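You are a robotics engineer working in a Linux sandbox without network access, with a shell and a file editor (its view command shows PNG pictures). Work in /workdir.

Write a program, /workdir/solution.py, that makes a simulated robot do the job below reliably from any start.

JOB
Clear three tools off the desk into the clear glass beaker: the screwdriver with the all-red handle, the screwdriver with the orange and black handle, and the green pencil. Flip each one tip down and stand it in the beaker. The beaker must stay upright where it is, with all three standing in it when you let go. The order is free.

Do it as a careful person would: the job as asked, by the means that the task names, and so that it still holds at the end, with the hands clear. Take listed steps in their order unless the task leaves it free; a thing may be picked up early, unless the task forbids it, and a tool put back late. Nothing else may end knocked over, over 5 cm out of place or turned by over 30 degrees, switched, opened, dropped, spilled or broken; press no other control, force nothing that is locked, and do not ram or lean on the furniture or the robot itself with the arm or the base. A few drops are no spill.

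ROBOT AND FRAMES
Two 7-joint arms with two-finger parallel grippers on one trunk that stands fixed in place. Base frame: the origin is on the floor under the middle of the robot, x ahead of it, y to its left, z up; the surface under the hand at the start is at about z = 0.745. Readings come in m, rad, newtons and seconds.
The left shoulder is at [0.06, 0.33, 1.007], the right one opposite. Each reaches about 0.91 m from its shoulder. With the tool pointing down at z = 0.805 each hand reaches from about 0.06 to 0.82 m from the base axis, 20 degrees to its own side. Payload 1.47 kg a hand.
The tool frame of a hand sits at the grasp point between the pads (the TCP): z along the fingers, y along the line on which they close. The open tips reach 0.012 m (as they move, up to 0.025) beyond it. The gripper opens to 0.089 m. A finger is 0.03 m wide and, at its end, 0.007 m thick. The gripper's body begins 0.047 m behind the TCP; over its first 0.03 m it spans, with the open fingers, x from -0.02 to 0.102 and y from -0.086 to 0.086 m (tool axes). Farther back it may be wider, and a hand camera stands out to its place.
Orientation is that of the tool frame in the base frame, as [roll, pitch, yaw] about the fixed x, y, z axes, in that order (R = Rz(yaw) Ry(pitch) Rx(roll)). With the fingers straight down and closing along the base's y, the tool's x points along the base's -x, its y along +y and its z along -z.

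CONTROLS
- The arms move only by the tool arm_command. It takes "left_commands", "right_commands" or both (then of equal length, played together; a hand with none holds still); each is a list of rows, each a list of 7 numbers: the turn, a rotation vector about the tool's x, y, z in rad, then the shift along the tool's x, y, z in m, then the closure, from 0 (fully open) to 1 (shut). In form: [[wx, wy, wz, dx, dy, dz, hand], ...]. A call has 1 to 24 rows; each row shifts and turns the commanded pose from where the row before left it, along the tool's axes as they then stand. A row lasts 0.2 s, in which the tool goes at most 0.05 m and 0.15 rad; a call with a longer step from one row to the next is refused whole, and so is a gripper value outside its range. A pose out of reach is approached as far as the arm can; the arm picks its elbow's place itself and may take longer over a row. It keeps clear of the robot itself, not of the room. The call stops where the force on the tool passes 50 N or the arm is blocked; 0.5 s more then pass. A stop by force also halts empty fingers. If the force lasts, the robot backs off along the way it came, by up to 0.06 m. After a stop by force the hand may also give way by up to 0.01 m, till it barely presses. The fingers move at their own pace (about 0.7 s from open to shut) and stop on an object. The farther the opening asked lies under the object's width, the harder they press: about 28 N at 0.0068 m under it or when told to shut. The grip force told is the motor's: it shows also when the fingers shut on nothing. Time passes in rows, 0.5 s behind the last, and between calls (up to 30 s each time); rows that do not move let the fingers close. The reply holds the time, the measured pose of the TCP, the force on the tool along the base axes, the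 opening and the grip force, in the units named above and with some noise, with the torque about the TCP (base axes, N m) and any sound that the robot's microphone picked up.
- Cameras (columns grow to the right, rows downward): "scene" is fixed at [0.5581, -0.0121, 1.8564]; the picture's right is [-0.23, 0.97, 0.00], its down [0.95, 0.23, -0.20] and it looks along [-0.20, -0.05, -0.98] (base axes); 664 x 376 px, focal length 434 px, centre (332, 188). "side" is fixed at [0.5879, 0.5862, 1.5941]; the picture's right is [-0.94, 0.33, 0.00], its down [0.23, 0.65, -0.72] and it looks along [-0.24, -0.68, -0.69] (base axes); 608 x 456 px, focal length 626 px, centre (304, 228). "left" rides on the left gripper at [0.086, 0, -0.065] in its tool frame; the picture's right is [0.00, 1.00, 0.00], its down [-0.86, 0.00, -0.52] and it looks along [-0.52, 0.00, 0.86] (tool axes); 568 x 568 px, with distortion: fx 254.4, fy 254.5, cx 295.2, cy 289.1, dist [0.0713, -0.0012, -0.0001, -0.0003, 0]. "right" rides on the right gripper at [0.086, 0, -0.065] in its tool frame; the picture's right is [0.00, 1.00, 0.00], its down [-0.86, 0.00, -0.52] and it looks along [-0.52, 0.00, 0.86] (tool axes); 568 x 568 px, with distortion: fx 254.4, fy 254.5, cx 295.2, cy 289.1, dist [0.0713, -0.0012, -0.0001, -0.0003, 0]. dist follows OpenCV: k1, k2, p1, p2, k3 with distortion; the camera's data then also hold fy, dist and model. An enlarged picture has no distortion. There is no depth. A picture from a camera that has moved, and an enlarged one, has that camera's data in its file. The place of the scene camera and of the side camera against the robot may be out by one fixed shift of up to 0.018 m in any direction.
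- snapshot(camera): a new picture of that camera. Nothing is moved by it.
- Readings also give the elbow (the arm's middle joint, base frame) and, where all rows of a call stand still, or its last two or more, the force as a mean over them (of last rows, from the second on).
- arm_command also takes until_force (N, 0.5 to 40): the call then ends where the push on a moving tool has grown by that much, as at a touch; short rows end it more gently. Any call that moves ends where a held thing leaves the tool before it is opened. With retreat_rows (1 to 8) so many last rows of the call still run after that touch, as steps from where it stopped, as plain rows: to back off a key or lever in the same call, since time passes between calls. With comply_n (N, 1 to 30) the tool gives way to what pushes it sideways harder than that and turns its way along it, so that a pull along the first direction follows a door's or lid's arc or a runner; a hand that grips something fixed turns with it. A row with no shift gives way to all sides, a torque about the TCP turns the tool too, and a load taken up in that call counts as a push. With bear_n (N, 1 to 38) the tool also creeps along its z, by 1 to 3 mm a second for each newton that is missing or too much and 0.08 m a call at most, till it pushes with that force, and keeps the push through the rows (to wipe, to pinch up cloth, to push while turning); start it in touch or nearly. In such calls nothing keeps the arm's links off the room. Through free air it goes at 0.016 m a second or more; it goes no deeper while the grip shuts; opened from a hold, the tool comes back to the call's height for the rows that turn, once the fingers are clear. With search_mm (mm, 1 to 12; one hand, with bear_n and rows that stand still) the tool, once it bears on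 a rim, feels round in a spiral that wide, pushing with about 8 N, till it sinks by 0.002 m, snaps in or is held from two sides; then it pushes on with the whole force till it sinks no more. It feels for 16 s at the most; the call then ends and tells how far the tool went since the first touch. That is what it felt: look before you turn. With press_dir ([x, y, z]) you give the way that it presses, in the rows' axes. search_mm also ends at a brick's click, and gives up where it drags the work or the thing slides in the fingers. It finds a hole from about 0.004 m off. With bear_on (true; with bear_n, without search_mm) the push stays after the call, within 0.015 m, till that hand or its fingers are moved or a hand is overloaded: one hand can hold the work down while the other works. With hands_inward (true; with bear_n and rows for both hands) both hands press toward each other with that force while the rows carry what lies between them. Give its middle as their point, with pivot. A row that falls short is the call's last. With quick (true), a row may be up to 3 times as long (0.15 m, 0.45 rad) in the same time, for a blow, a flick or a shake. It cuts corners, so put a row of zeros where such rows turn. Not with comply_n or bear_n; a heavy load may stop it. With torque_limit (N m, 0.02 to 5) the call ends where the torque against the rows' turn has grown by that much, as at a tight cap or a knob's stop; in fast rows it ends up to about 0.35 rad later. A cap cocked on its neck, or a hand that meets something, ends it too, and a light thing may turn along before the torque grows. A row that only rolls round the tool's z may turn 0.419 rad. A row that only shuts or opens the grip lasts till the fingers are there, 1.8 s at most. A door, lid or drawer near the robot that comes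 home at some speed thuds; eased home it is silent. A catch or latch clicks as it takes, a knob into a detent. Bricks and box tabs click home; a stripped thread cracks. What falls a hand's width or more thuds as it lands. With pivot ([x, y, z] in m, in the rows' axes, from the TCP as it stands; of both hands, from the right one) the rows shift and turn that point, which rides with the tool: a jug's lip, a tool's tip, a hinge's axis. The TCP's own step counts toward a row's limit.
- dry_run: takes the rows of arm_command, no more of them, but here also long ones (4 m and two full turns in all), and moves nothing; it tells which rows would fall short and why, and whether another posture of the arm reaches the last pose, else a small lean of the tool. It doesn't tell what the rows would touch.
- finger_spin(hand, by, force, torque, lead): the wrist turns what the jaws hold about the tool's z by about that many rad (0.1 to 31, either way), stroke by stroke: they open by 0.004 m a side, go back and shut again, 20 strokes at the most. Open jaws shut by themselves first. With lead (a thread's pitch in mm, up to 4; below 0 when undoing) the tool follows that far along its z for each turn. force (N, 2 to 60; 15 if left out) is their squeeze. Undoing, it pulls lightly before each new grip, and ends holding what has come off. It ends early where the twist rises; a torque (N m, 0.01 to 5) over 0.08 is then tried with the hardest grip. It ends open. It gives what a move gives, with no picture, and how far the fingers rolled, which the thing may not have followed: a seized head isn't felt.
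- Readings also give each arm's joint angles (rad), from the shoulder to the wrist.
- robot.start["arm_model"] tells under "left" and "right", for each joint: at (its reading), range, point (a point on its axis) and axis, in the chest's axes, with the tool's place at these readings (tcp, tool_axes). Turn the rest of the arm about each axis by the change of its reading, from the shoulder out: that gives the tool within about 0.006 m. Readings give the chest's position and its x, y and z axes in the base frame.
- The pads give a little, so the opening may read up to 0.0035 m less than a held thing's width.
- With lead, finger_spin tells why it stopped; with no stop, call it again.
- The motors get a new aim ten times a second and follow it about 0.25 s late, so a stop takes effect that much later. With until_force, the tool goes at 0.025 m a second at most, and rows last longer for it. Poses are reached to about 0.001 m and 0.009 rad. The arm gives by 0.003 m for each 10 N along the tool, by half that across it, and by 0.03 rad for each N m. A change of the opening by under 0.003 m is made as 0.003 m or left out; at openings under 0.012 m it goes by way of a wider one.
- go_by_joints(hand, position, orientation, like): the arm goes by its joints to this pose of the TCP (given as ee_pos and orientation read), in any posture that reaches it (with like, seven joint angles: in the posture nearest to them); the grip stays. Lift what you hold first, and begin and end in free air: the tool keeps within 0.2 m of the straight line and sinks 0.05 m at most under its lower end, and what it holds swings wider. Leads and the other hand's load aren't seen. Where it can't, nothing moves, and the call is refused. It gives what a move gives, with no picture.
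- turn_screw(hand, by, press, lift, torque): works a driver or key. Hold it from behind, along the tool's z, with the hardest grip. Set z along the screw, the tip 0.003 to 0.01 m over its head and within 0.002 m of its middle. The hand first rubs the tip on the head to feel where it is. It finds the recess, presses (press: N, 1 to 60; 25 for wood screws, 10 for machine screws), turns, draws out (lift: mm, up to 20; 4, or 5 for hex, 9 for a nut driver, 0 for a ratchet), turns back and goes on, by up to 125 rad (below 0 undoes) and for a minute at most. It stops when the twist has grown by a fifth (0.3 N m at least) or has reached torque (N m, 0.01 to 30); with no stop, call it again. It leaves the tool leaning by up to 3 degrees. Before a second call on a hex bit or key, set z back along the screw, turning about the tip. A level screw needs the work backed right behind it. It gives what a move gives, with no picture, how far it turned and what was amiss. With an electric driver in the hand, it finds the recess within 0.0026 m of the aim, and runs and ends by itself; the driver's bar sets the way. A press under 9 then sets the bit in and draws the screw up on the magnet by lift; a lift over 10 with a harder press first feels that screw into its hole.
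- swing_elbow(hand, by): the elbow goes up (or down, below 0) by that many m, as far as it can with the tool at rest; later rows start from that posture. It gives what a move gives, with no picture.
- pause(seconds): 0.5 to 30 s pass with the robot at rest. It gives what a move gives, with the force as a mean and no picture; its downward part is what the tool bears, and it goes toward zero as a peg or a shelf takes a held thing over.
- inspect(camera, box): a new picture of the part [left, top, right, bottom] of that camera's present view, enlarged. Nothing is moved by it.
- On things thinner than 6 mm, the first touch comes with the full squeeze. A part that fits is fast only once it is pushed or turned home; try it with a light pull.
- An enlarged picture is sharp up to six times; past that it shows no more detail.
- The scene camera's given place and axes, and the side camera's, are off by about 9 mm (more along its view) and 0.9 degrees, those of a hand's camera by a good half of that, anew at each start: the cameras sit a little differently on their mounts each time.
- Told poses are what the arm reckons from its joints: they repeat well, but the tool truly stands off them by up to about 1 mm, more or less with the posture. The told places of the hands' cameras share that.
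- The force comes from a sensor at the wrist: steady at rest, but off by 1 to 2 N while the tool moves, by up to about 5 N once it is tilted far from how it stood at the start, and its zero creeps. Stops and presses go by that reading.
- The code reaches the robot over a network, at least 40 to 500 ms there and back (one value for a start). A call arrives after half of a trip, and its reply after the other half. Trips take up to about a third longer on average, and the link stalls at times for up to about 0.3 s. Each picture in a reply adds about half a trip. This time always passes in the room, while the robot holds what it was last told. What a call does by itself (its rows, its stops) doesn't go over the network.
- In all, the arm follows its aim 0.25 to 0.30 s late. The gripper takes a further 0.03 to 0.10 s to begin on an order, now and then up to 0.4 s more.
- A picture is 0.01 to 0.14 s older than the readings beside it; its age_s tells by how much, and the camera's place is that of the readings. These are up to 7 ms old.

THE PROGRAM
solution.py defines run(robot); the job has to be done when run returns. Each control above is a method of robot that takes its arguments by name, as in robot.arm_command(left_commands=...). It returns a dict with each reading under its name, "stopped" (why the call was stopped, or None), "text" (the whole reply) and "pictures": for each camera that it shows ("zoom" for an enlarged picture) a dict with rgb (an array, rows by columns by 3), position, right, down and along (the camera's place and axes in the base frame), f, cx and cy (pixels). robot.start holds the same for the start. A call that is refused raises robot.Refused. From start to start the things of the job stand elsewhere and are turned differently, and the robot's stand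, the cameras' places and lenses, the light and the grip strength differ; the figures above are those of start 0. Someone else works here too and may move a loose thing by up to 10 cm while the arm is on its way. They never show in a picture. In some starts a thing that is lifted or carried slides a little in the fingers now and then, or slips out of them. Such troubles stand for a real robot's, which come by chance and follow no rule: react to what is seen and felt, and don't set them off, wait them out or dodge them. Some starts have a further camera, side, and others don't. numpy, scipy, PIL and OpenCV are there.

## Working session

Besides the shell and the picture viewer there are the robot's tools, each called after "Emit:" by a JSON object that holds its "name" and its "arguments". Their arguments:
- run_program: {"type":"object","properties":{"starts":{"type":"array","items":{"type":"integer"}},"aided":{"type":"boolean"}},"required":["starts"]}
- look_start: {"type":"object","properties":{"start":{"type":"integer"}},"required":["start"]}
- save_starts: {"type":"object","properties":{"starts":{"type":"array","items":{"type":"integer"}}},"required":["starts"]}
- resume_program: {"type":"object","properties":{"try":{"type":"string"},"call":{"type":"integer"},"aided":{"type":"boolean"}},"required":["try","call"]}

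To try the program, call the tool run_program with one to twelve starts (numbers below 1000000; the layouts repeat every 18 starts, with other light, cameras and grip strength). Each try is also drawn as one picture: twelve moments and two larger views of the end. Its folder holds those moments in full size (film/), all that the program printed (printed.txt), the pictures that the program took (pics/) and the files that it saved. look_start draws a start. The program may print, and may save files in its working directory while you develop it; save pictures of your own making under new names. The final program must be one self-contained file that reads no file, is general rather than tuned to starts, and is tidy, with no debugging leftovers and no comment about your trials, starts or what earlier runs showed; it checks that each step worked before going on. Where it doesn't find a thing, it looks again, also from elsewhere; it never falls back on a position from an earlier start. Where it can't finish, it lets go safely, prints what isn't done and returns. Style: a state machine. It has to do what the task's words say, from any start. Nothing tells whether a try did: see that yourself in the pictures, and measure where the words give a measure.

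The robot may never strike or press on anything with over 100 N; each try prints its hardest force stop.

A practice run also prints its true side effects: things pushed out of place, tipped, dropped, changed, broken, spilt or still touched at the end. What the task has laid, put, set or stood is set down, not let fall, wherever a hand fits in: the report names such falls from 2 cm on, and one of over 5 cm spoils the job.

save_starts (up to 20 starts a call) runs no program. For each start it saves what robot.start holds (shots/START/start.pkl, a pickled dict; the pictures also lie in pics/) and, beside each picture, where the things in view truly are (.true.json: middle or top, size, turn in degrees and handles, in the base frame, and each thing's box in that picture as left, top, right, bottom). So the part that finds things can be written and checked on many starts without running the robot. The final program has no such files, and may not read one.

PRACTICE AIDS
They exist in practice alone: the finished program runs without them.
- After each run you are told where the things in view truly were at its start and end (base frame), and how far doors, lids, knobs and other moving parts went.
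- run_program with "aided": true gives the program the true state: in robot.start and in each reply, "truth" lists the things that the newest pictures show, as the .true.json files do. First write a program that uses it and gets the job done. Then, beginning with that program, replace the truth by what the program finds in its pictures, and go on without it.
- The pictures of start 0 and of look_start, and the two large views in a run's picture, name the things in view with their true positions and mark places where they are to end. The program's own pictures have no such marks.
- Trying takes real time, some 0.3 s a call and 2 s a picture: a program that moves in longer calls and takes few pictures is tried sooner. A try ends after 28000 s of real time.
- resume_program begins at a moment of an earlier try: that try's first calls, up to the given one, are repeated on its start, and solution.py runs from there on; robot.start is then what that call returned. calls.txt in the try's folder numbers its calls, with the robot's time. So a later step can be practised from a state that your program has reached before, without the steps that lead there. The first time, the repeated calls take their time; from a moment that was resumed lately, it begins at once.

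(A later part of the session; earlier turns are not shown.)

```bash
cd /workdir; cat src/h_planner.py src/f_room.py
```

```text
# ------------------------------------------------------------------ planning

RIM_ROOM = 0.005        # a tool should pass the glass at this distance
RELEASE_PLAY = 0.012    # the fingers open by this much to let it go
MOVING_COST = 7         # of laying a tool down elsewhere and taking it anew
LEAN_TOWARDS = {PENCIL: 0.0, RED_DRIVER: -2.0, ORANGE_DRIVER: 2.0}


def shortfall(gap, wanted):
    """0 where the gap is as wide as wanted, 1 where it has shrunk to nothing."""
    return np.maximum(1 - gap / wanted, 0) ** 2


def densely(poses, shift=0.015):
    return [poses[0]] + [pose for a, b in zip(poses, poses[1:]) for pose in a.steps_to(b, shift, 0.08)]


def camera_pose(eye, target, top):
    """The hand's pose that puts its camera at the eye, looking at the target."""
    R = frame(target - eye, np.cross(target - eye, top)) @ CAMERA_AXES_IN_HAND.T
    return Pose(eye - R @ CAMERA_IN_HAND, R)


@dataclass
class Grasp:
    """A way to take a lying tool: fingers tilted towards its tip, so that the hand is above it once it hangs."""
    tilt: float
    roll: float
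    place: float
    opening: float
    camera: int = 1     # 1 with the camera on the side of the tool's tip, -1 on the other

    def depth(self, rod):
        """How far past the tool's axis the fingers get before they would touch the desk."""
        floor = DESK_Z + rod.kind.width / 20 + (self.opening / 2 + 0.007) * abs(np.sin(self.roll))
        return (DESK_Z + rod.kind.height - floor) / np.cos(self.roll)

    def pose(self, rod, back=0.0):
        """The hand's pose with the finger tips just clear of the desk, or so far back from there."""
        level = unit(rod.axis * [1, 1, 0])
        down = -UP * np.cos(self.roll) + np.cross(level, UP) * np.sin(self.roll)
        R = frame(down * np.cos(self.tilt) - level * np.sin(self.tilt), -self.camera * level)
        centre = (rod.tip + self.place * rod.axis) * [1, 1, 0] + (DESK_Z + rod.kind.height) * UP
        tips = centre + (self.depth(rod) - 0.015 * abs(np.sin(self.tilt)) - back) * down
        return Pose(tips - finger_reach(max(rod.kind.width, 0.018)) * R[:, 2], R)

    def hover(self, rod):
        back = self.pose(rod, 0.13)
        return back.shifted(UP * (TRAVEL_Z + 0.04 - back.p[2]))

    def path(self, rod):
        return [self.hover(rod), self.pose(rod, 0.13), self.pose(rod)]


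@dataclass
class Insertion:
    """The hand's poses on the way into the beaker and out again."""
    ready: Pose
    entry: Pose
    seated: Pose
    back: Pose
    clear: Pose

    def __getitem__(self, index):
        return Insertion(*(pose[index] for pose in self.poses()))

    def poses(self):
        return [self.ready, self.entry, self.seated, self.back, self.clear]


def insertions(choice, held, beaker):
    """Hand poses for rows of choices.

    A choice holds the way that the tool leans, its tip's place behind and beside the floor's centre, the hand's spin
    about the tool, the tip's offset as it enters, and how far short of leaning on the rim the tool is let go.
    """
    azimuth, behind, beside, spin, offset, slack = choice.T
    out, across, depth = heading(azimuth), heading(azimuth + np.pi / 2), RIM_Z - FLOOR_Z
    tip = beaker - behind[:, None] * out + beside[:, None] * across
    lean = np.zeros(len(choice))
    for _ in range(3):
        ring = BEAKER_INSIDE - slack - held.kind.radius(depth / np.cos(lean) + 0.003) / np.cos(lean)
        lean = np.arctan((behind + np.sqrt(np.maximum(ring ** 2 - beside ** 2, 0))) / depth)
    axis = heading(azimuth, lean)
    R = frame(axis, heading(spin)) @ frame(held.axis, np.array([0.0, 1.0, 0.0])).T
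    entry = beaker + offset[:, None] * out + beside[:, None] * across + (depth + 0.015) * UP
    ready = entry + axis * (TRAVEL_Z + 0.012 - entry[:, 2:]) / axis[:, 2:]
    seated = Pose(tip - R @ held.tip, R)
    back = seated.shifted(-0.07 * R[:, :, 2])
    clear = back.shifted(np.maximum(TRAVEL_Z + 0.012 - lowest(hand_balls(FULL_GAP).at(back)), 0)[:, None] * UP)
    return Insertion(Pose(ready - R @ held.tip, R), Pose(entry - R @ held.tip, R), seated, back, clear)


def swept(balls, start, end, count):
    """The spheres at so many places between two stacks of poses of like orientation."""
    return Balls(balls.at(start).centres + np.linspace(0, 1, count)[:, None, None, None] * (end.p - start.p)[:, None],
                 balls.radii)


class Planner:
    """Finds poses, postures and ways that keep clear of the room and of the robot itself."""

    def __init__(self, rig, room):
        self.rig, self.room = rig, room
        self.rim_room = RIM_ROOM

    # ---- postures and long moves

    def self_gap(self, hand, joints, shape, neighbour):
        """For rows of joint angles: the arm's spheres, and their distance from the rest of the robot.

        Of the distance from the other arm and from the pole, a part is held back as a margin.
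        """
        arm = self.rig.arms[hand]
        tool, links = arm.links(joints)
        head = shape.at(tool)
        whole = head + links
        pole = (np.linalg.norm(whole.centres[..., :2] - POLE, axis=-1) - 0.045 - whole.radii).min(-1)
        upper = np.linalg.norm(head.centres[:, :, None] - links.centres[:, None, -5:], axis=-1)
        upper = (upper - head.radii[:, None] - links.radii[-5:]).min((1, 2))
        column = (head + links[:WRIST_BALLS]).gap_to(arm.column())
        return whole, np.minimum.reduce([whole.gap_to(neighbour) - 0.04, pole - 0.015, upper, column])

    def travel_gap(self, hand, joints, shape, neighbour):
        """Above 0 where the arm is high enough and far enough from the rest of the robot for a long move."""
        whole, gap = self.self_gap(hand, joints, shape, neighbour)
        low = whole.centres[..., 2] - whole.radii
        low[:, len(shape.radii):] += 0.02
        low[:, -3:] = np.inf
        return np.minimum(gap - 0.012, low.min(-1) - TRAVEL_Z)

    def posture(self, hand, poses, shape, neighbour, origin=None):
        """Cost and joint angles of the best posture at the first pose from which the arm gets through the others."""
        arm = self.rig.arms[hand]
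        joints = arm.postures(poses[0])
        if len(joints):
            joints = joints[self.travel_gap(hand, joints, shape, neighbour) > 0]
        if not len(joints):
            return np.inf, None
        origin = self.rig.joints(hand) if origin is None else origin
        cost = arm.awkwardness(joints) + 0.1 * np.abs(joints - origin).sum(1)
        if len(poses) > 1:
            few = np.argsort(cost)[:48:2]
            joints, cost = joints[few], cost[few] / 2 + self.passage(hand, joints[few], poses, neighbour)
        return cost.min(), joints[np.argmin(cost)]

    def passage(self, hand, joints, poses, neighbour, least_gap=0.003, least_turn=0.18):
        """What it costs each posture to follow the poses in straight lines; infinite where it can't."""
        arm = self.rig.arms[hand]
        track, fine = arm.follow(joints, densely(poses, 0.025))
        flat = track.reshape(-1, 7)
        whole, gap = self.self_gap(hand, flat, hand_balls(0.04)[-3:], neighbour)
        gap = np.minimum.reduce([gap, self.room.gap(whole) - 0.008, self.room.gap(whole[3:]) - 0.025,
                                 lowest(whole) - DESK_Z - 0.03]).reshape(track.shape[:2]).min(1)
        cost = arm.awkwardness(flat).reshape(track.shape[:2]).max(1) / 2 + 3 * shortfall(gap, 0.03)
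        return np.where(fine & (gap > least_gap) & (arm.room_left(track).min(1) > least_turn), cost, np.inf)

    def route(self, hand, goal, detour):
        """Joint angles to pass on the way to the goal, with the joints turning evenly from one to the next."""
        arm, start = self.rig.arms[hand], self.rig.joints(hand)
        shape, neighbour = self.rig.shape(hand), self.rig.body(other(hand))
        allowed = min(0, *self.travel_gap(hand, np.array([start, goal]), shape, neighbour)) - 0.004

        def free(a, b):
            joints = np.linspace(a, b, int(np.abs(a - b).max() / 0.06) + 2)
            return self.travel_gap(hand, joints, shape, neighbour).min() > allowed

        def extended(tree, via):
            nearest = sorted(tree, key=lambda way: np.abs(way[-1] - via).sum())[:2]
            return next((way + [via] for way in nearest if free(way[-1], via)), None)

        if not detour and free(start, goal):
            return self.legs(hand, start, goal)
        trees, found = ([[start]], [[goal]]), []
        for attempt in range(900):
            via = start + RANDOM.uniform(0.2, 0.8) * (goal - start) + RANDOM.normal(0, 0.1 + attempt / 900, 7)
            via = np.clip(via, arm.low + 0.25, arm.high - 0.25)
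            if self.travel_gap(hand, via[None], shape, neighbour)[0] > 0:
                ways = [extended(tree, via) for tree in trees]
                if all(ways):
                    found.append(ways[0] + ways[1][-2::-1])
                else:
                    for tree, way in zip(trees, ways):
                        tree += [way] if way else []
            if len(found) > 5 or (found and attempt > 150):
                break
        if not found:
            raise Trouble(f"there is no free way for the {hand} arm")
        way = min(found, key=lambda way: np.linalg.norm(np.diff(way, axis=0), axis=1).sum())
        return [leg for a, b in zip(way, way[1:]) for leg in self.legs(hand, a, b)]

    def legs(self, hand, start, end):
        """Cuts a move by the joints into parts in which the tool keeps near the straight line."""
        places = self.rig.arms[hand].forward(np.linspace(start, end, 13))[0].p
        stray = np.linalg.norm(places - np.linspace(places[0], places[-1], 13), axis=1).max()
        if stray < 0.12 and places[:, 2].min() > min(places[0, 2], places[-1, 2]) - 0.03:
            return [end]
        return self.legs(hand, start, (start + end) / 2) + self.legs(hand, (start + end) / 2, end)

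    def escapes(self, hand):
        """Ways that take the hand from wherever it is up to the height for long moves, safest first."""
        pose, shape, load = self.rig.pose(hand), self.rig.shape(hand), self.rig.load[hand]
        firsts = [0.0 * UP, -0.04 * pose.R[:, 2], -0.07 * pose.R[:, 2], 0.05 * (UP - pose.R[:, 2]),
                  *(0.04 * heading(np.arange(0, 2 * np.pi, np.pi / 4), 1.1))]
        if load is not None and load.at(pose).axis[2] > 0.5:
            firsts += [0.12 * load.at(pose).axis, 0.06 * (load.at(pose).axis + UP)]
        ways = [(np.linalg.norm(first), [pose.shifted(first)]) for first in firsts]
        options = []
        for detour, way in ways + [(0.1, [pose, *self.rig.trail[hand][::-1]])]:
            top = way[-1].shifted(UP * max(TRAVEL_Z + 0.012 - lowest(shape.at(way[-1])), 0))
            tightness = shortfall(self.room.gap(shape.at(stacked(densely([pose, *way, top], 0.003)))), 0.02)
            options.append((tightness.sum() / 50 + 2 * tightness.max() + detour, [*way, top]))
        return [way for _, way in sorted(options, key=lambda option: option[0])]

    # ---- taking a tool

    def grasp_gap(self, grasp, rod):
        poses = stacked(densely(grasp.path(rod)[1:], 0.01))
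        balls = hand_balls(grasp.opening).at(poses)
        return min(self.room.gap(balls, rod.kind).min(), lowest(balls[FINGER_BALLS:]).min() - DESK_Z + 0.01)

    def grasps(self, rod, anywhere, variety):
        """Cost and grasp for all the ways that leave the hand room, best first, shuffled by so much variety.

        With anywhere, also those that only serve to move the tool to a better place.
        """
        kind = rod.kind
        rolls = [0] if kind is PENCIL else [0, 4, -4] + [8, -8, 12, -12] * anywhere
        if anywhere:
            tilts, places, cameras = [0, 10, -10, 20, -20, 30, -30], kind.holds, [1, -1]
        else:
            tilts, places, cameras = [20, 15, 25, 10, 30] if kind is PENCIL else [30, 25, 35, 20, 15], kind.grips, [1]
        options = []
        for tilt, roll, place, play, camera in product(tilts, rolls, places, (0.024, 0.014, 0.009), cameras):
            grasp = Grasp(np.radians(tilt), np.radians(roll), place, kind.width + play, camera)
            gap = self.grasp_gap(grasp, rod)
            if gap > 0.003:
                cost = (8 * shortfall(gap, 0.022) + 0.035 * abs(tilt - tilts[0]) + 0.025 * roll ** 2
                        + 15 * abs(place - places[0]) + 3 * shortfall(play, 0.024))
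                options.append((cost + variety * RANDOM.random(), grasp))
        return sorted(options, key=lambda option: option[0])

    def pick(self, hand, rod, grasps):
        """Cost, grasp and hovering posture for this hand; the cost is infinite if it can't."""
        best, tried, neighbour = (np.inf, None, None), set(), self.rig.arms[other(hand)].column()
        for cost, grasp in grasps:
            attitude = grasp.tilt, np.sign(grasp.roll), grasp.camera, round(grasp.place / 0.04)
            if cost < best[0] - 1 and attitude not in tried:
                tried.add(attitude)
                effort, joints = self.posture(hand, grasp.path(rod), hand_balls(grasp.opening), neighbour)
                best = min(best, (cost + effort, grasp, joints), key=lambda option: option[0])
        return best

    def approach(self, rod, variety):
        """The easiest hand, grasp and hovering posture for the tool, and whether it has to be moved first; or None."""
        options = []
        for anywhere in (False, True):
            grasps = self.grasps(rod, anywhere, variety)
            for hand in HANDS:
                cost, grasp, joints = self.pick(hand, rod, grasps)
                if np.isfinite(cost) and anywhere:
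                    cost += MOVING_COST
                elif np.isfinite(cost):
                    held, neighbour = rod.seen_from(grasp.pose(rod)), self.rig.arms[other(hand)].column()
                    cost += min(self.insertion(hand, held, joints, neighbour)[0], 20)
                options.append((cost, hand, grasp, joints, anywhere))
            best = min(options, key=lambda option: option[0])
            if best[0] < MOVING_COST + 1:
                break
        return best[1:] if np.isfinite(best[0]) else None

    def lay_down(self, hand):
        """Hovering posture and hand pose to lay the load down on bare desk, where it is easy to take again."""
        held, shape = self.rig.load[hand], self.rig.shape(hand)
        kind = held.kind
        regrasp = Grasp(np.radians(25), 0.0, kind.grips[0], kind.width + 0.024)
        here, options = held.at(self.rig.pose(hand)), []
        for x, y, yaw in RANDOM.uniform((0.24, -0.25, -np.pi), (BENCH_X - 0.05, 0.4, np.pi), (600, 3)):
            rod = lying(kind, np.array([x, y, 0]), yaw)
            ground = (rod.points(np.linspace(-0.03, kind.length + 0.03, 9))
                      + np.array([-0.05, 0.05])[:, None, None] * heading(yaw + np.pi / 2))
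            if ground[..., 0].max() < BENCH_X + 0.03 and self.room.bare(ground).all():
                R = max((frame(rod.axis, side * heading(yaw + np.pi / 2)) @ frame(held.axis, np.eye(3)[1]).T
                         for side in (-1, 1)), key=lambda R: -R[2, 2])
                pose = Pose(rod.tip - R @ held.tip, R)
                gap = min(self.room.gap(shape.at(pose)), self.room.gap(hand_balls(FULL_GAP).at(regrasp.pose(rod))))
                if gap > 0.01:
                    options.append((6 * shortfall(gap, 0.06) + 2 * rod.distance_to(here), pose, rod))
        best = np.inf, None, None
        for cost, pose, rod in sorted(options, key=lambda option: option[0])[:40]:
            if cost < best[0] - 1:
                hover = pose.shifted(UP * (TRAVEL_Z + 0.012 - lowest(shape.at(pose))))
                effort, joints = self.posture(hand, [hover, pose], shape, self.rig.body(other(hand)))
                again = min(self.pick(taker, rod, [(0, regrasp)])[0] for taker in HANDS)
                best = min(best, (cost + effort + min(again, 8), joints, pose), key=lambda option: option[0])
        if not np.isfinite(best[0]):
            raise Trouble(f"there is no free place to lay the {kind.name} down")
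        return best[1:]

    # ---- standing a tool in the beaker

    def insertion_costs(self, choice, held, steps):
        """Cost of each row of choices, judged at so many places along the way; infinite where it is too tight."""
        kind, room = held.kind, self.room
        way = insertions(choice, held, room.beaker)
        standing = sum((rod.balls(0.005) for rod in room.standing.values()), NO_BALLS)
        rod = swept(held.balls(0.005), way.seated, way.entry, 2 * steps - 1)
        glass, neighbours = room.glass_gap(rod).min(0), rod.gap_to(standing).min(0)
        hand = hand_balls(kind.width + RELEASE_PLAY)
        around = np.minimum.reduce([room.gap(swept(hand, way.seated, end, steps), kind).min(0)
                                    for end in (way.entry, way.back)[:steps]])
        around = np.minimum(around, lowest(hand.at(way.seated)) - DESK_Z - 0.01)
        azimuth, behind, beside, _, _, slack = choice.T
        wall, later = BEAKER_INSIDE - np.hypot(behind, beside), len(KINDS) - 1 - len(room.standing)
        cost = (12 * shortfall(glass, self.rim_room) + 5 * shortfall(neighbours, 0.009) + 6 * shortfall(around, 0.022)
                + 1.5 * later * wrap(azimuth - LEAN_TOWARDS[kind]) ** 2 + 40 * slack
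                + ((behind - 0.015) / 0.015) ** 2 + ((beside - 0.007) / 0.012) ** 2 + 12 * shortfall(wall, 0.013))
        return np.where((glass > 0.002) & (wall > 0.006) & (neighbours > 0.0) & (around > 0.003), cost, np.inf)

    def insertion(self, hand, held, origin, neighbour):
        """Cost, choice (see insertions) and posture at the ready pose; the cost is infinite if there is none."""
        choice = RANDOM.uniform((-np.pi, 0.0, -0.016, -np.pi, -0.008, 0.004),
                                (np.pi, 0.023, 0.016, np.pi, 0.016, self.rim_room + 0.003), (10000, 6))
        fingers = insertions(choice, held, self.room.beaker).seated.R[:, :, 2]
        choice = choice[(fingers[:, 1] * side_of(hand) < 0.3) & (fingers[:, 2] < 0.1)]
        choice = choice[np.argsort(self.insertion_costs(choice, held, 1))[:400]]
        costs, ways = self.insertion_costs(choice, held, 6), insertions(choice, held, self.room.beaker)
        arm, shape = self.rig.arms[hand], hand_balls(held.kind.width) + held.balls()
        ease = np.full(len(choice), np.inf)
        for i in np.flatnonzero(np.isfinite(costs)):
            ease[i] = np.min(arm.awkwardness(arm.postures(ways.seated[i])), initial=np.inf)
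        best = np.inf, None, None
        for rank, i in enumerate(np.argsort(costs + ease)[:40]):
            if np.isfinite(costs[i] + ease[i]) and (rank < 8 or not np.isfinite(best[0])):
                effort, joints = self.posture(hand, ways[i].poses(), shape, neighbour, origin)
                best = min(best, (costs[i] + effort, choice[i], joints), key=lambda option: option[0])
        return best

    def adjusted(self, hand, choice):
        """The best choice near the given one for things as they stand now, or None."""
        held, joints, neighbour = self.rig.load[hand], self.rig.joints(hand), self.rig.body(other(hand))
        for spread in (1, 3, 0.3):
            steps = RANDOM.standard_normal((400, 6)) * RANDOM.random((400, 1)) * spread
            steps[0] = 0
            trials, change = choice + steps * [0.12, 0.004, 0.004, 0.12, 0.005, 0.002], (steps ** 2).sum(1)
            trials[:, 1:3] = np.clip(trials[:, 1:3], (0.0, -0.017), (0.025, 0.017))
            costs = self.insertion_costs(trials, held, 6) + 0.02 * change
            ways, best = insertions(trials, held, self.room.beaker), (np.inf, None)
            for i in np.union1d(np.argsort(costs)[:10], np.argsort(costs + 100 * change)[:3]):
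                if np.isfinite(costs[i]):
                    poses = [self.rig.pose(hand), ways.seated[i], ways.back[i]]
                    effort = self.passage(hand, joints[None], poses, neighbour, least_gap=-0.008, least_turn=0.04)
                    best = min(best, (costs[i] + effort[0], trials[i]), key=lambda option: option[0])
            if np.isfinite(best[0]):
                break
        return best[1]

    # ---- looking

    def station(self, hand, eye, target, tops):
        """The best posture for looking from the eye at the target, with one of the tops up in the picture."""
        shape, neighbour = self.rig.shape(hand), self.rig.body(other(hand))
        return min((self.posture(hand, [camera_pose(eye, target, top)], shape, neighbour) for top in tops),
                   key=lambda option: option[0])[1]

    def lookout(self, hand, way):
        """A posture from which this hand sees the rim and the other hand's load, out of that hand's way.

        It looks from the side of the fingers, since the load can swing between them, and has wood behind the rim.
        """
        carrier, beaker = other(hand), self.room.beaker
        arm, held = self.rig.arms[carrier], self.rig.load[carrier]
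        track = arm.follow(self.rig.joints(carrier)[None], densely(way.poses(), 0.04))[0][0][::2]
        tools, links = arm.links(track)
        moving = hand_balls(0.05).at(tools) + links
        busy = (Balls(moving.centres.reshape(-1, 3), np.tile(moving.radii, len(track)))
                + held.balls().at(way.ready) + self.rig.body(carrier))
        standing, places = self.room.tools(), np.linspace(0, held.kind.length, 10)
        rim = rim_points(beaker)[::2]
        scenes = [(rim, standing + self.rig.shape(carrier).at(way.entry), 3.0),
                  (held.at(way.ready).points(places), hand_balls(held.kind.width).at(way.ready), 2.0),
                  (held.at(way.entry).points(places), standing + hand_balls(held.kind.width).at(way.entry), 2.0)]
        shape, own, options = self.rig.shape(hand), in_view(self.rig.gap(hand)), []
        for azimuth, lean, distance, spin in RANDOM.uniform((-np.pi, 0.35, 0.28, -np.pi), (np.pi, 1.0, 0.42, np.pi),
                                                            (2500, 4)):
            eye = beaker + 0.1 * UP + distance * heading(azimuth, lean)
            pose = camera_pose(eye, beaker + 0.15 * UP, heading(spin))
            if lowest(shape.at(pose)) > TRAVEL_Z and shape.at(pose).gap_to(busy) > 0.06:
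                sideways = abs(unit(eye - beaker - 0.17 * UP) @ way.entry.R[:, 1])
                backdrop = self.room.bare(eye + (rim[None] - eye) * (eye[2] - DESK_Z) / (eye[2] - RIM_Z)).mean()
                cost = abs(lean - 0.6) + 6 * distance + 8 * shortfall(sideways, 0.75) + 6 * shortfall(backdrop, 1)
                for points, screens, weight in scenes:
                    local = (points - eye) @ pose.R @ CAMERA_AXES_IN_HAND
                    framed = np.abs(local[:, :2]).max(1) < 0.95 * local[:, 2]
                    cost += weight * (1 - np.mean(framed & ~hidden(eye, points, screens + own.at(pose))))
                options.append((cost, pose))
        best = np.inf, None
        for cost, pose in sorted(options, key=lambda option: option[0]):
            if cost < best[0] - 0.2:
                effort, joints = self.posture(hand, [pose], shape, busy)
                best = min(best, (cost + effort / 3, joints), key=lambda option: option[0])
        return best[1]


# ------------------------------------------------------------------ what stands in the way

BENCH_X = 0.46          # the desk is bare up to here; beyond, it is crowded
CLUTTER_Z = 0.935       # nothing on it is taller
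TRAVEL_Z = 0.975        # on long moves the arms and their loads stay above this
POLE = np.array([-0.1, 0.0])


class Clutter:
    """An upper bound of what stands on the crowded part of the desk: all that no picture has shown to be free."""
    STEP = 0.005
    LOW = np.array([0.36, -0.75, DESK_Z + 0.005])
    SHAPE = np.array([140, 300, 64])

    def __init__(self):
        self.levels = int((CLUTTER_Z - self.LOW[2]) / self.STEP) + 1
        cells = np.indices((*self.SHAPE[:2], self.levels), np.float32)
        self.cells = (self.LOW + self.STEP * np.moveaxis(cells, 0, -1)).astype(np.float32)
        self.taken = self.cells[..., 0] > BENCH_X
        self.measure()

    def carve(self, pictures, rods):
        """Frees all that lies on a line of sight to bare wood, and the places of the tools lying there."""
        for picture in pictures:
            for taken, cells in zip(self.taken, self.cells):
                taken &= picture.sample(picture.wood(), cells) < 0.9
        for rod in rods:
            balls = rod.balls(0.004)
            footprint = Balls(self.cells[:, :, :1] * [1, 1, 0], np.zeros(1))
            self.taken[footprint.gap_to(Balls(balls.centres * [1, 1, 0], balls.radii)) < 0.007, :12] = False
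        self.measure()

    def measure(self):
        pieces = ndimage.label(self.taken, np.ones((3, 3, 3)))[0]
        real = np.bincount(pieces.ravel()) > 400
        real[pieces[..., 0]] = True
        solid = np.zeros(self.SHAPE, bool)
        solid[..., :self.levels] = np.logical_or.accumulate((self.taken & real[pieces])[..., ::-1], 2)[..., ::-1]
        self.distance = (self.STEP * ndimage.distance_transform_edt(~solid)).astype(np.float32)

    def gap(self, balls):
        cells = np.moveaxis((balls.centres - self.LOW) / self.STEP, -1, 0)
        distance = ndimage.map_coordinates(self.distance, cells, order=1, mode="nearest")
        return (distance - balls.radii).min(-1)


class Room:
    """All that is known to stand on the desk."""

    def __init__(self):
        self.clutter = Clutter()
        self.pictures = []      # those of the latest survey
        self.beaker = None
        self.lying, self.standing = {}, {}

    def place_beaker(self, centre):
        """Takes the beaker, with all that stands in it, to be at this place now."""
        self.standing = {kind: Rod(kind, rod.tip + centre - self.beaker, rod.axis)
                         for kind, rod in self.standing.items()}
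        self.beaker = centre

    def bare(self, points):
        """Which points of the desk's plane the survey has shown as bare wood."""
        return np.any([picture.sample(picture.wood(), points) > 0.5 for picture in self.pictures], 0)

    def tools(self, without=None):
        rods = [*self.lying.values(), *self.standing.values()]
        return sum((rod.balls() for rod in rods if rod.kind is not without), NO_BALLS)

    def glass_gap(self, balls):
        if self.beaker is None:
            return np.ones(balls.centres.shape[:-2])
        out = np.linalg.norm(balls.centres[..., :2] - self.beaker[:2], axis=-1)
        beside = np.maximum(np.maximum(out - BEAKER_RADIUS, BEAKER_INSIDE - out), 0)
        return (np.hypot(beside, np.maximum(balls.centres[..., 2] - RIM_Z, 0)) - balls.radii).min(-1)

    def gap(self, balls, without=None):
        """How far each placement of the spheres keeps from all that stands on the desk."""
        return np.minimum.reduce([self.clutter.gap(balls), self.glass_gap(balls), balls.gap_to(self.tools(without))])


def lowest(balls):
    return (balls.centres[..., 2] - balls.radii).min(-1)
```

```bash
cd /workdir; cat src/g_rig.py src/a_geometry.py src/b_tools.py; cat dev/debug.py; cat dev/t57.py
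```

```text
# ------------------------------------------------------------------ driving the robot

def other(hand):
    return HANDS[1 - HANDS.index(hand)]


def side_of(hand):
    return 1 if hand == "left" else -1


class Rig:
    """The robot's controls and its latest readings."""

    def __init__(self, robot):
        self.robot, self.reading = robot, robot.start
        self.arms = {hand: Arm(robot.start, hand) for hand in HANDS}
        self.lenses = {hand: Lens() for hand in HANDS}
        self.asked_gap = {hand: self.gap(hand) for hand in HANDS}
        self.load = dict.fromkeys(HANDS)    # the tool in each hand, in the tool frame
        self.trail = {hand: [] for hand in HANDS}    # where each straight move has begun since the last long one

    def pose(self, hand):
        return Pose(np.array(self.reading[f"{hand}_ee_pos"]),
                    Rotation.from_euler("xyz", self.reading[f"{hand}_orientation"]).as_matrix())

    def joints(self, hand):
        return np.array(self.reading[f"{hand}_joint angles"])

    def gap(self, hand):
        return self.reading[f"{hand}_finger_gap"]

    def grips(self, hand, kind):
        """Whether the shut fingers stand as far apart as the tool is thick."""
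        return self.asked_gap[hand] == 0 and 0.55 * kind.width < self.gap(hand) < kind.width + 0.005

    def shape(self, hand):
        """The hand and its load in the tool frame."""
        return hand_balls(self.gap(hand)) + (self.load[hand].balls() if self.load[hand] else NO_BALLS)

    def body(self, hand):
        links = self.arms[hand].links(self.joints(hand)[None])[1]
        return (hand_balls(self.gap(hand)).at(self.pose(hand)) + Balls(links.centres[0], links.radii)
                + self.arms[hand].column())

    def settle(self, hand):
        """Waits until the arm has stopped creeping."""
        for _ in range(6):
            before, self.reading = self.pose(hand), self.robot.pause(seconds=0.5)
            if np.linalg.norm(self.pose(hand).p - before.p) < 0.0003:
                break

    def look(self, hand):
        data = self.robot.snapshot(camera=hand)["pictures"][hand]
        return Picture(data, self.lenses[hand], self.body(other(hand)), in_view(self.gap(hand)).at(self.pose(hand)))

    def rows(self, hand, poses, shift, angle):
        closure = float(np.clip(1 - self.asked_gap[hand] / FULL_GAP, 0, 1))
        at, rows = self.pose(hand), []
        for goal in poses:
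            for pose in at.steps_to(goal, shift, angle):
                rows.append([*rotvec(at.R.T @ pose.R).tolist(), *(at.R.T @ (pose.p - at.p)).tolist(), closure])
                at = pose
        return rows

    def reaches(self, hand, poses):
        """Whether the robot itself finds that the hand can go through the poses in straight lines."""
        rows = self.rows(hand, poses, 0.05, 0.3)
        return "fall short" not in self.robot.dry_run(**{f"{hand}_commands": rows})["text"]

    def glide(self, hand, poses, shift=0.02, angle=0.08, touch=None):
        """Moves the hand in straight lines through the poses. Tells why it stopped short, if it did."""
        rows = self.rows(hand, poses, shift, angle)
        guard = {"until_force": touch} if touch else {}
        self.trail[hand].append(self.pose(hand))
        for i in range(0, len(rows), 24):
            self.reading = self.robot.arm_command(**{f"{hand}_commands": rows[i:i + 24]}, **guard)
            if self.reading["stopped"]:
                return self.reading["stopped"]
        return None

    def move(self, hand, poses, shift=0.02, touch=None):
        """As glide, but the hand has to get there."""
        stopped = self.glide(hand, poses, shift, touch=touch)
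        if stopped or np.linalg.norm(self.pose(hand).p - poses[-1].p) > 0.008:
            raise Trouble(f"the {hand} hand did not get through ({stopped or 'it fell short'})")

    def set_gap(self, hand, gap):
        if gap != self.asked_gap[hand]:
            self.asked_gap[hand] = gap
            self.glide(hand, [self.pose(hand)])

    def swing(self, hand, joints, halvings=4):
        """Goes by the joints to the given angles, in halves if the whole is refused. Tells whether it got there."""
        arm, start = self.arms[hand], self.joints(hand)
        pose = arm.pose(joints)
        with warnings.catch_warnings():
            warnings.simplefilter("ignore")
            orientation = Rotation.from_matrix(pose.R).as_euler("xyz").tolist()
        try:
            self.reading = self.robot.go_by_joints(hand=hand, position=pose.p.tolist(), orientation=orientation,
                                                   like=joints.tolist())
        except self.robot.Refused:
            return (halvings > 0 and self.swing(hand, (start + joints) / 2, halvings - 1)
                    and self.swing(hand, joints, halvings - 1))
        self.trail[hand].clear()
        if self.reading["stopped"]:
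            raise Trouble(f"the {hand} arm was stopped on its way ({self.reading['stopped']})")
        tools, links = arm.links(np.array([joints, self.joints(hand)]))
        wanted, reached = (self.shape(hand).at(tools) + links).centres
        return np.linalg.norm(wanted - reached, axis=1).max() < 0.035 and np.abs(joints - self.joints(hand)).max() < 1
"""Stands two screwdrivers and a pencil tip down in a glass beaker."""
import warnings
from dataclasses import dataclass
from functools import cache
from itertools import combinations, product

import cv2
import numpy as np
from scipy import ndimage
from scipy.spatial.transform import Rotation

HANDS = ("left", "right")
UP = np.array([0.0, 0.0, 1.0])
DESK_Z = 0.745
FULL_GAP = 0.0887
CAMERA_IN_HAND = np.array([0.086, 0.0, -0.065])
CAMERA_AXES_IN_HAND = np.array([[0.0, -0.856, -0.517], [1.0, 0.0, 0.0], [0.0, -0.517, 0.856]])

BEAKER_RADIUS = 0.035
BEAKER_INSIDE = 0.0325
RIM_Z = DESK_Z + 0.11
FLOOR_Z = DESK_Z + 0.01


class Trouble(Exception):
    """A step did not work out; the state machine decides what comes next."""


# ------------------------------------------------------------------ geometry

def unit(v):
    v = np.asarray(v, float)
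    return v / np.maximum(np.linalg.norm(v, axis=-1, keepdims=True), 1e-12)


def heading(azimuth, lean=np.pi / 2):
    """Unit vector that leans away from straight up towards the azimuth."""
    azimuth, lean = np.broadcast_arrays(azimuth, lean)
    return np.stack([np.sin(lean) * np.cos(azimuth), np.sin(lean) * np.sin(azimuth), np.cos(lean)], -1)


def frame(z, x):
    """Rotation with the given z axis and its x axis as near to x as possible."""
    z = unit(z)
    x = unit(x - z * np.sum(x * z, -1, keepdims=True))
    return np.stack([x, np.cross(z, x), z], -1)


def turn(axis, angle):
    skew = np.cross(np.eye(3), axis)
    angle = np.asarray(angle, float)[..., None, None]
    return np.eye(3) + np.sin(angle) * skew + (1 - np.cos(angle)) * (skew @ skew)


def rotvec(matrix):
    return Rotation.from_matrix(matrix).as_rotvec()


def wrap(angle):
    return (angle + np.pi) % (2 * np.pi) - np.pi


@dataclass
class Pose:
    """A frame (or a stack of frames) in the base frame."""
    p: np.ndarray
    R: np.ndarray

    def __getitem__(self, index):
        return Pose(self.p[index], self.R[index])

    def shifted(self, by):
        return Pose(self.p + by, self.R)

    def place(self, points):
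        return self.p[..., None, :] + points @ np.swapaxes(self.R, -1, -2)

    def towards(self, other, share):
        swing = Rotation.from_rotvec(share * rotvec(self.R.T @ other.R)).as_matrix()
        return Pose(self.p + share * (other.p - self.p), self.R @ swing)

    def steps_to(self, other, shift, angle):
        count = max(np.linalg.norm(other.p - self.p) / shift, np.linalg.norm(rotvec(self.R.T @ other.R)) / angle)
        count = max(1, int(np.ceil(count)))
        return [self.towards(other, (i + 1) / count) for i in range(count)]


def stacked(poses):
    return Pose(np.array([pose.p for pose in poses]), np.array([pose.R for pose in poses]))


@dataclass
class Balls:
    """A body as a set of spheres; the centres may carry leading axes for many placements."""
    centres: np.ndarray
    radii: np.ndarray

    def __add__(self, other):
        return Balls(np.concatenate([self.centres, other.centres], -2), np.concatenate([self.radii, other.radii]))

    def __getitem__(self, which):
        return Balls(self.centres[..., which, :], self.radii[which])

    def at(self, pose):
        return Balls(pose.place(self.centres), self.radii)

    def gap_to(self, other):
        """Smallest distance to one fixed set of spheres, for each placement."""
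        if not len(other.radii):
            return np.ones(self.centres.shape[:-2])
        flat = self.centres.reshape(-1, 3).astype(np.float32)
        fixed = other.centres.astype(np.float32)
        nearest = np.empty(len(flat), np.float32)
        for i in range(0, len(flat), 20000):
            part = flat[i:i + 20000]
            squares = (fixed ** 2).sum(1)[:, None] + (part ** 2).sum(1) - 2 * fixed @ part.T
            nearest[i:i + 20000] = (np.sqrt(np.maximum(squares, 0)) - other.radii[:, None].astype(np.float32)).min(0)
        return (nearest.reshape(self.centres.shape[:-1]) - self.radii).min(-1)


NO_BALLS = Balls(np.zeros((0, 3)), np.zeros(0))


# ------------------------------------------------------------------ the tools

GREEN, RED, ORANGE, PINK, DARK, PLAIN = range(6)


@dataclass(frozen=True)
class Kind:
    """One of the tools. Places on it are distances from its tip."""
    name: str
    outline: tuple    # (place, radius)
    bands: tuple      # (from, to, colour); the first one tells this tool from other things
    grips: tuple      # where the fingers may take it to stand it in the beaker, best first
    holds: tuple      # where they may take it just to move it, best first
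    width: float      # the opening that holds it
    height: float     # of its axis over the desk at the grip, as it lies
    slope: float

    @property
    def length(self):
        return self.outline[-1][0]

    def radius(self, place):
        return np.interp(place, *zip(*self.outline))


PENCIL = Kind("green pencil",
              outline=((0, 0.0006), (0.014, 0.0036), (0.173, 0.0036)),
              bands=((0.0145, 0.150, GREEN), (0.151, 0.163, PLAIN), (0.164, 0.173, PINK)),
              grips=(0.14, 0.13, 0.15), holds=(0.09, 0.06, 0.12, 0.035, 0.145),
              width=0.007, height=0.0036, slope=0.0)
RED_DRIVER = Kind("red screwdriver",
                  outline=((0, 0.002), (0.013, 0.0033), (0.071, 0.0035), (0.074, 0.0105), (0.080, 0.0108),
                           (0.087, 0.0071), (0.097, 0.0071), (0.132, 0.0108), (0.177, 0.0108), (0.187, 0.0085),
                           (0.191, 0.006)),
                  bands=((0.074, 0.191, RED), (0.014, 0.071, RED)),
                  grips=(0.15, 0.14, 0.16), holds=(0.135, 0.125, 0.115, 0.15, 0.165),
                  width=0.023, height=0.0105, slope=0.0)
ORANGE_DRIVER = Kind("orange and black screwdriver",
                     outline=((0, 0.0015), (0.006, 0.003), (0.099, 0.003), (0.100, 0.0095), (0.103, 0.012),
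                              (0.108, 0.013), (0.120, 0.0121), (0.127, 0.0126), (0.148, 0.016), (0.192, 0.016),
                              (0.198, 0.0148), (0.202, 0.0115), (0.204, 0.007)),
                     bands=((0.100, 0.124, ORANGE), (0.124, 0.186, DARK), (0.186, 0.204, ORANGE), (0.0, 0.097, PLAIN)),
                     grips=(0.16, 0.152, 0.168), holds=(0.155, 0.14, 0.17, 0.185),
                     width=0.033, height=0.016, slope=0.045)
KINDS = (PENCIL, ORANGE_DRIVER, RED_DRIVER)


@dataclass
class Rod:
    """A tool's place (or a stack of places): its tip, and the direction from there to its end."""
    kind: Kind
    tip: np.ndarray
    axis: np.ndarray

    def __getitem__(self, index):
        return Rod(self.kind, self.tip[index], self.axis[index])

    def points(self, places):
        return self.tip[..., None, :] + np.asarray(places)[:, None] * self.axis[..., None, :]

    def grip(self):
        return self.tip + self.kind.grips[0] * self.axis

    def balls(self, step=0.007):
        places = np.arange(0.002, self.kind.length - 0.002, step)
        return Balls(self.points(places), self.kind.radius(places))

    def at(self, pose):
        return Rod(self.kind, pose.p + pose.R @ self.tip, pose.R @ self.axis)

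    def seen_from(self, pose):
        return Rod(self.kind, (self.tip - pose.p) @ pose.R, self.axis @ pose.R)

    def distance_to(self, other):
        ends = (0, self.kind.length)
        return np.linalg.norm(self.points(ends) - other.points(ends), axis=-1).max()


def lying(kind, grip, yaw):
    """The tool at rest on the desk, with the middle of its grip over the given place."""
    axis = heading(yaw, np.pi / 2 - kind.slope)
    grip = grip * [1, 1, 0] + (DESK_Z + kind.height) * UP
    return Rod(kind, grip - kind.grips[0] * axis, axis)


# ================= DEBUG (practice only)
import pickle, time, resource
np.set_printoptions(precision=4,suppress=True,linewidth=190)
_TRUE={PENCIL:'pencil',RED_DRIVER:'insulated screwdriver',ORANGE_DRIVER:'cross screwdriver'}
_F=[None]
def _p(*a):
    if _F[0] is None:_F[0]=open('debug.txt','w')
    print(*a,file=_F[0],flush=True)
_D={'T':{},'log':[],'job':None,'fresh':set()}
class _Spy:
    def __init__(s,robot):
        s.robot=robot;s.start=robot.start;s.Refused=robot.Refused;s.n=0;s.see(robot.start)
    def see(s,r):
        for t in r.get('truth',[]):
            o=_D['T'].get(t['name']);_D['T'][t['name']]=t
            if o and t['name'] not in _TRUE.values() and np.linalg.norm(np.array(o['centre'])-t['centre'])>0.0025 and 'corners' not in t and 'valve' not in t['name'] and 'shield' not in t['name']:_p('   !! moved',t['name'],o['centre'],t['centre'],t.get('tilt'))
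    def __getattr__(s,name):
        f=getattr(s.robot,name)
        def g(**k):
            try:r=f(**k)
            except s.Refused as e:_p('   !! refused',name,e);raise
            s.n+=1
            if name=='dry_run':
                if 'short' in r['text']:_p('   !! dry',r['text'][:200])
                return r
            if name=='snapshot':s.see(r);_D['fresh']={t['name'] for t in r.get('truth',[])}
            if r.get('stopped'):
                h=k.get('hand') or ('left' if 'left_commands' in k else 'right');_p('   call',s.n,'stopped:',r['stopped'][:90],r[h+'_contact_force'],r[h+'_finger_gap'])
            ex=[l for l in r['text'].split('\n') if any(w in l.lower() for w in ('sound','thud','short','heard'))]
            if ex:_p('   call',s.n,'text:',ex)
            return r
        return g
def _err(rod):
    t=_D['T'].get(_TRUE[rod.kind])
    if not t:return ''
    mid=rod.tip+rod.axis*rod.kind.length/2
    return f"{rod.kind.name[:3]} err {((mid-t['centre'])*1000).round(1)} lean {np.degrees(np.arccos(rod.axis[2])):.0f} az {np.degrees(np.arctan2(rod.axis[1],rod.axis[0])):.0f} (true tilt {t['tilt']} foot {t['foot_top_z'][0]})"
def _berr(j):
    t=_D['T'].get('glass beaker');b=j.room.beaker
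    return '' if not t or b is None else f"beaker err {((b-t['centre'])[:2]*1000).round(1)}"
def _wrap(name):
    f=getattr(Job,name)
    def g(j,*a):
        t0=time.process_time();n0=j.rig.robot.n
        _D['state']=name
        try:r=f(j,*a)
        except Exception as e:_p('   TROUBLE',name,repr(e));raise
        finally:_p(f"[{name}] calls {n0+1}-{j.rig.robot.n} t={j.rig.reading['time_s']:.0f} cpu={time.process_time()-t0:.1f} mem={resource.getrusage(0).ru_maxrss//1000}")
        if name=='survey':_p('   ',j.room.beaker,_berr(j),[_err(r) or k.name for k,r in j.room.lying.items()],'standing',[_err(r) or k.name for k,r in j.room.standing.items()])
        if name=='choose' and r.__name__=='reach':_p('   ',j.kind.name[:3],j.hand,np.degrees([j.grasp.tilt,j.grasp.roll]),round(j.grasp.place,3),round(j.grasp.opening,3),j.grasp.camera,'gap %.4f'%j.planner.grasp_gap(j.grasp,j.room.lying[j.kind]),'carries',j.carries)
        if name=='take':_p('    gap',j.rig.gap(j.hand),'held',j.rig.load[j.hand].tip,j.rig.load[j.hand].axis)
        if name=='lift':_p('    held',j.rig.load[j.hand].tip,j.rig.load[j.hand].axis,_err(j.rig.load[j.hand].at(j.rig.pose(j.hand))))
        if name=='insert':_p('    choice',j.choice,'tip',j.rig.load[j.hand].at(j.rig.pose(j.hand)).tip-j.room.beaker,'cost',j.planner.insertion_costs(j.choice[None],j.rig.load[j.hand],6))
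        if name=='check':_p('   ',_berr(j),[_err(r) or (k.name[:3],r.tip-j.room.beaker,r.axis) for k,r in j.room.standing.items()])
        return r
    g.__name__=name;setattr(Job,name,g)
for _n in 'survey search choose reach take lift carry aim insert release check set_aside recover give_up finish'.split():_wrap(_n)
_watch=Job.watch
def _w(j):
    ok=_watch(j);L=j.rig.load[j.hand];pics=_D['last'];rod=L.at(j.rig.pose(j.hand))
    _p('    watch',ok,L.tip,L.axis,_err(rod),_berr(j),'marks',evidence(rod,pics)[1].round(2),[round(beaker_quality(j.room.beaker,[p],j.room.tools()+rod.balls()),2) for p in pics])
    return ok
Job.watch=_w
_again=Job.find_again
def _a(j,rod,pics,*a):
    r=_again(j,rod,pics,*a);_p('    again',r and _err(r),r and 'q %.2f d %.4f'%(quality(r,pics),r.distance_to(rod)));return r
Job.find_again=_a
_look=Rig.look
def _l(rig,hand):
    p=_look(rig,hand);j=_D['job']
    _D['log'].append(_plain((rig.robot.n,p,hand,dict(_D['T']),set(_D['fresh']),{h:(rig.pose(h),rig.gap(h),rig.load[h],rig.joints(h)) for h in HANDS},j.room.beaker,dict(j.room.lying),dict(j.room.standing),_D.get('state'))))
    _D['last']=_D.get('last',[])[-1:]+[p]
    return p
Rig.look=_l
def _plain(x):
    if isinstance(x,Rod):return ('rod',x.kind.name,x.tip,x.axis)
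    if isinstance(x,Pose):return ('pose',x.p,x.R)
    if isinstance(x,Kind):return x.name
    if isinstance(x,Picture):return ('pic',x.lens.offset,x.lens.wood,x.body.centres,x.body.radii,x.own.centres,x.own.radii)
    if isinstance(x,dict):return {_plain(k):_plain(v) for k,v in x.items()}
    if isinstance(x,(list,tuple)):return [_plain(v) for v in x]
    return x
_swing=Rig.swing
def _s(rig,hand,q,*a):
    t0=rig.reading['time_s'];q0=rig.joints(hand);ok=_swing(rig,hand,q,*a);e=np.abs(q-rig.joints(hand)).max()
    if not ok or e>0.08:_p('   !! swing',hand,ok,'off %.2f'%e,q0.round(2),q.round(2),rig.joints(hand).round(2))
    return ok
Rig.swing=_s
_adj=Job.adjust
def _ad(j):
    ok=_adj(j)
    if not ok:
        h=j.hand;w=j.way();q=j.rig.joints(h);arm=j.rig.arms[h];tr,fine=arm.follow(q[None],densely([j.rig.pose(h),w.seated,w.back],0.025));wh,g=j.planner.self_gap(h,tr[0],hand_balls(0.04)[-3:],j.rig.body(other(h)))
        _p('   !! adjust failed',j.choice,j.planner.insertion_costs(j.choice[None],j.rig.load[h],6),fine,arm.room_left(tr).min(),g.min(),j.room.gap(wh).min(),j.room.gap(wh[3:]).min(),lowest(wh).min())
    return ok
Job.adjust=_ad
def run(robot):
    _D['T'].clear();_D['log'].clear()
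    j=_D['job']=Job(_Spy(robot))
    try:j.run()
    finally:pickle.dump((_D['log']),open('log.pkl','wb'))
exec(open('dev/logs.py').read())
start=pickle.load(open(glob.glob('shots/*/start.pkl')[0],'rb'));arms={h:Arm(start,h) for h in HANDS}
ims=[]
for run in sys.argv[1:]:
    P=load(run);room=Room.__new__(Room);room.pictures=P[:6]
    grid=plane_grid((0.0,-0.6),(0.8,0.7),0.004,DESK_Z);b=room.bare(grid)
    im=np.repeat((b*120).astype(np.uint8)[...,None],3,2).copy()
    for p,q in zip(P,P[1:]):
        if p.state=='lift' and q.state in('aim','set_aside'):
            h=p.hand;L=p.hands[h][2];J=np.linspace(p.hands[h][3],q.hands[h][3],30);t=arms[h].forward(J)[0]
            m=t.place(L.points([0.6*L.kind.length]))[:,0];px=((m[:,:2]-[0,-0.6])/0.004)[:,::-1].astype(np.int32)
            col={PENCIL:(0,255,0),RED_DRIVER:(0,0,255),ORANGE_DRIVER:(0,160,255)}[L.kind]
            cv2.polylines(im,[px],False,col,1);cv2.circle(im,tuple(px[0]),3,col,-1)
    cv2.putText(im,run,(2,10),0,0.35,(255,255,255));ims.append(im)
while len(ims)%5:ims.append(ims[0]*0)
cv2.imwrite('dev/m.png',np.vstack([np.hstack(ims[i:i+5]) for i in range(0,len(ims),5)]))
```

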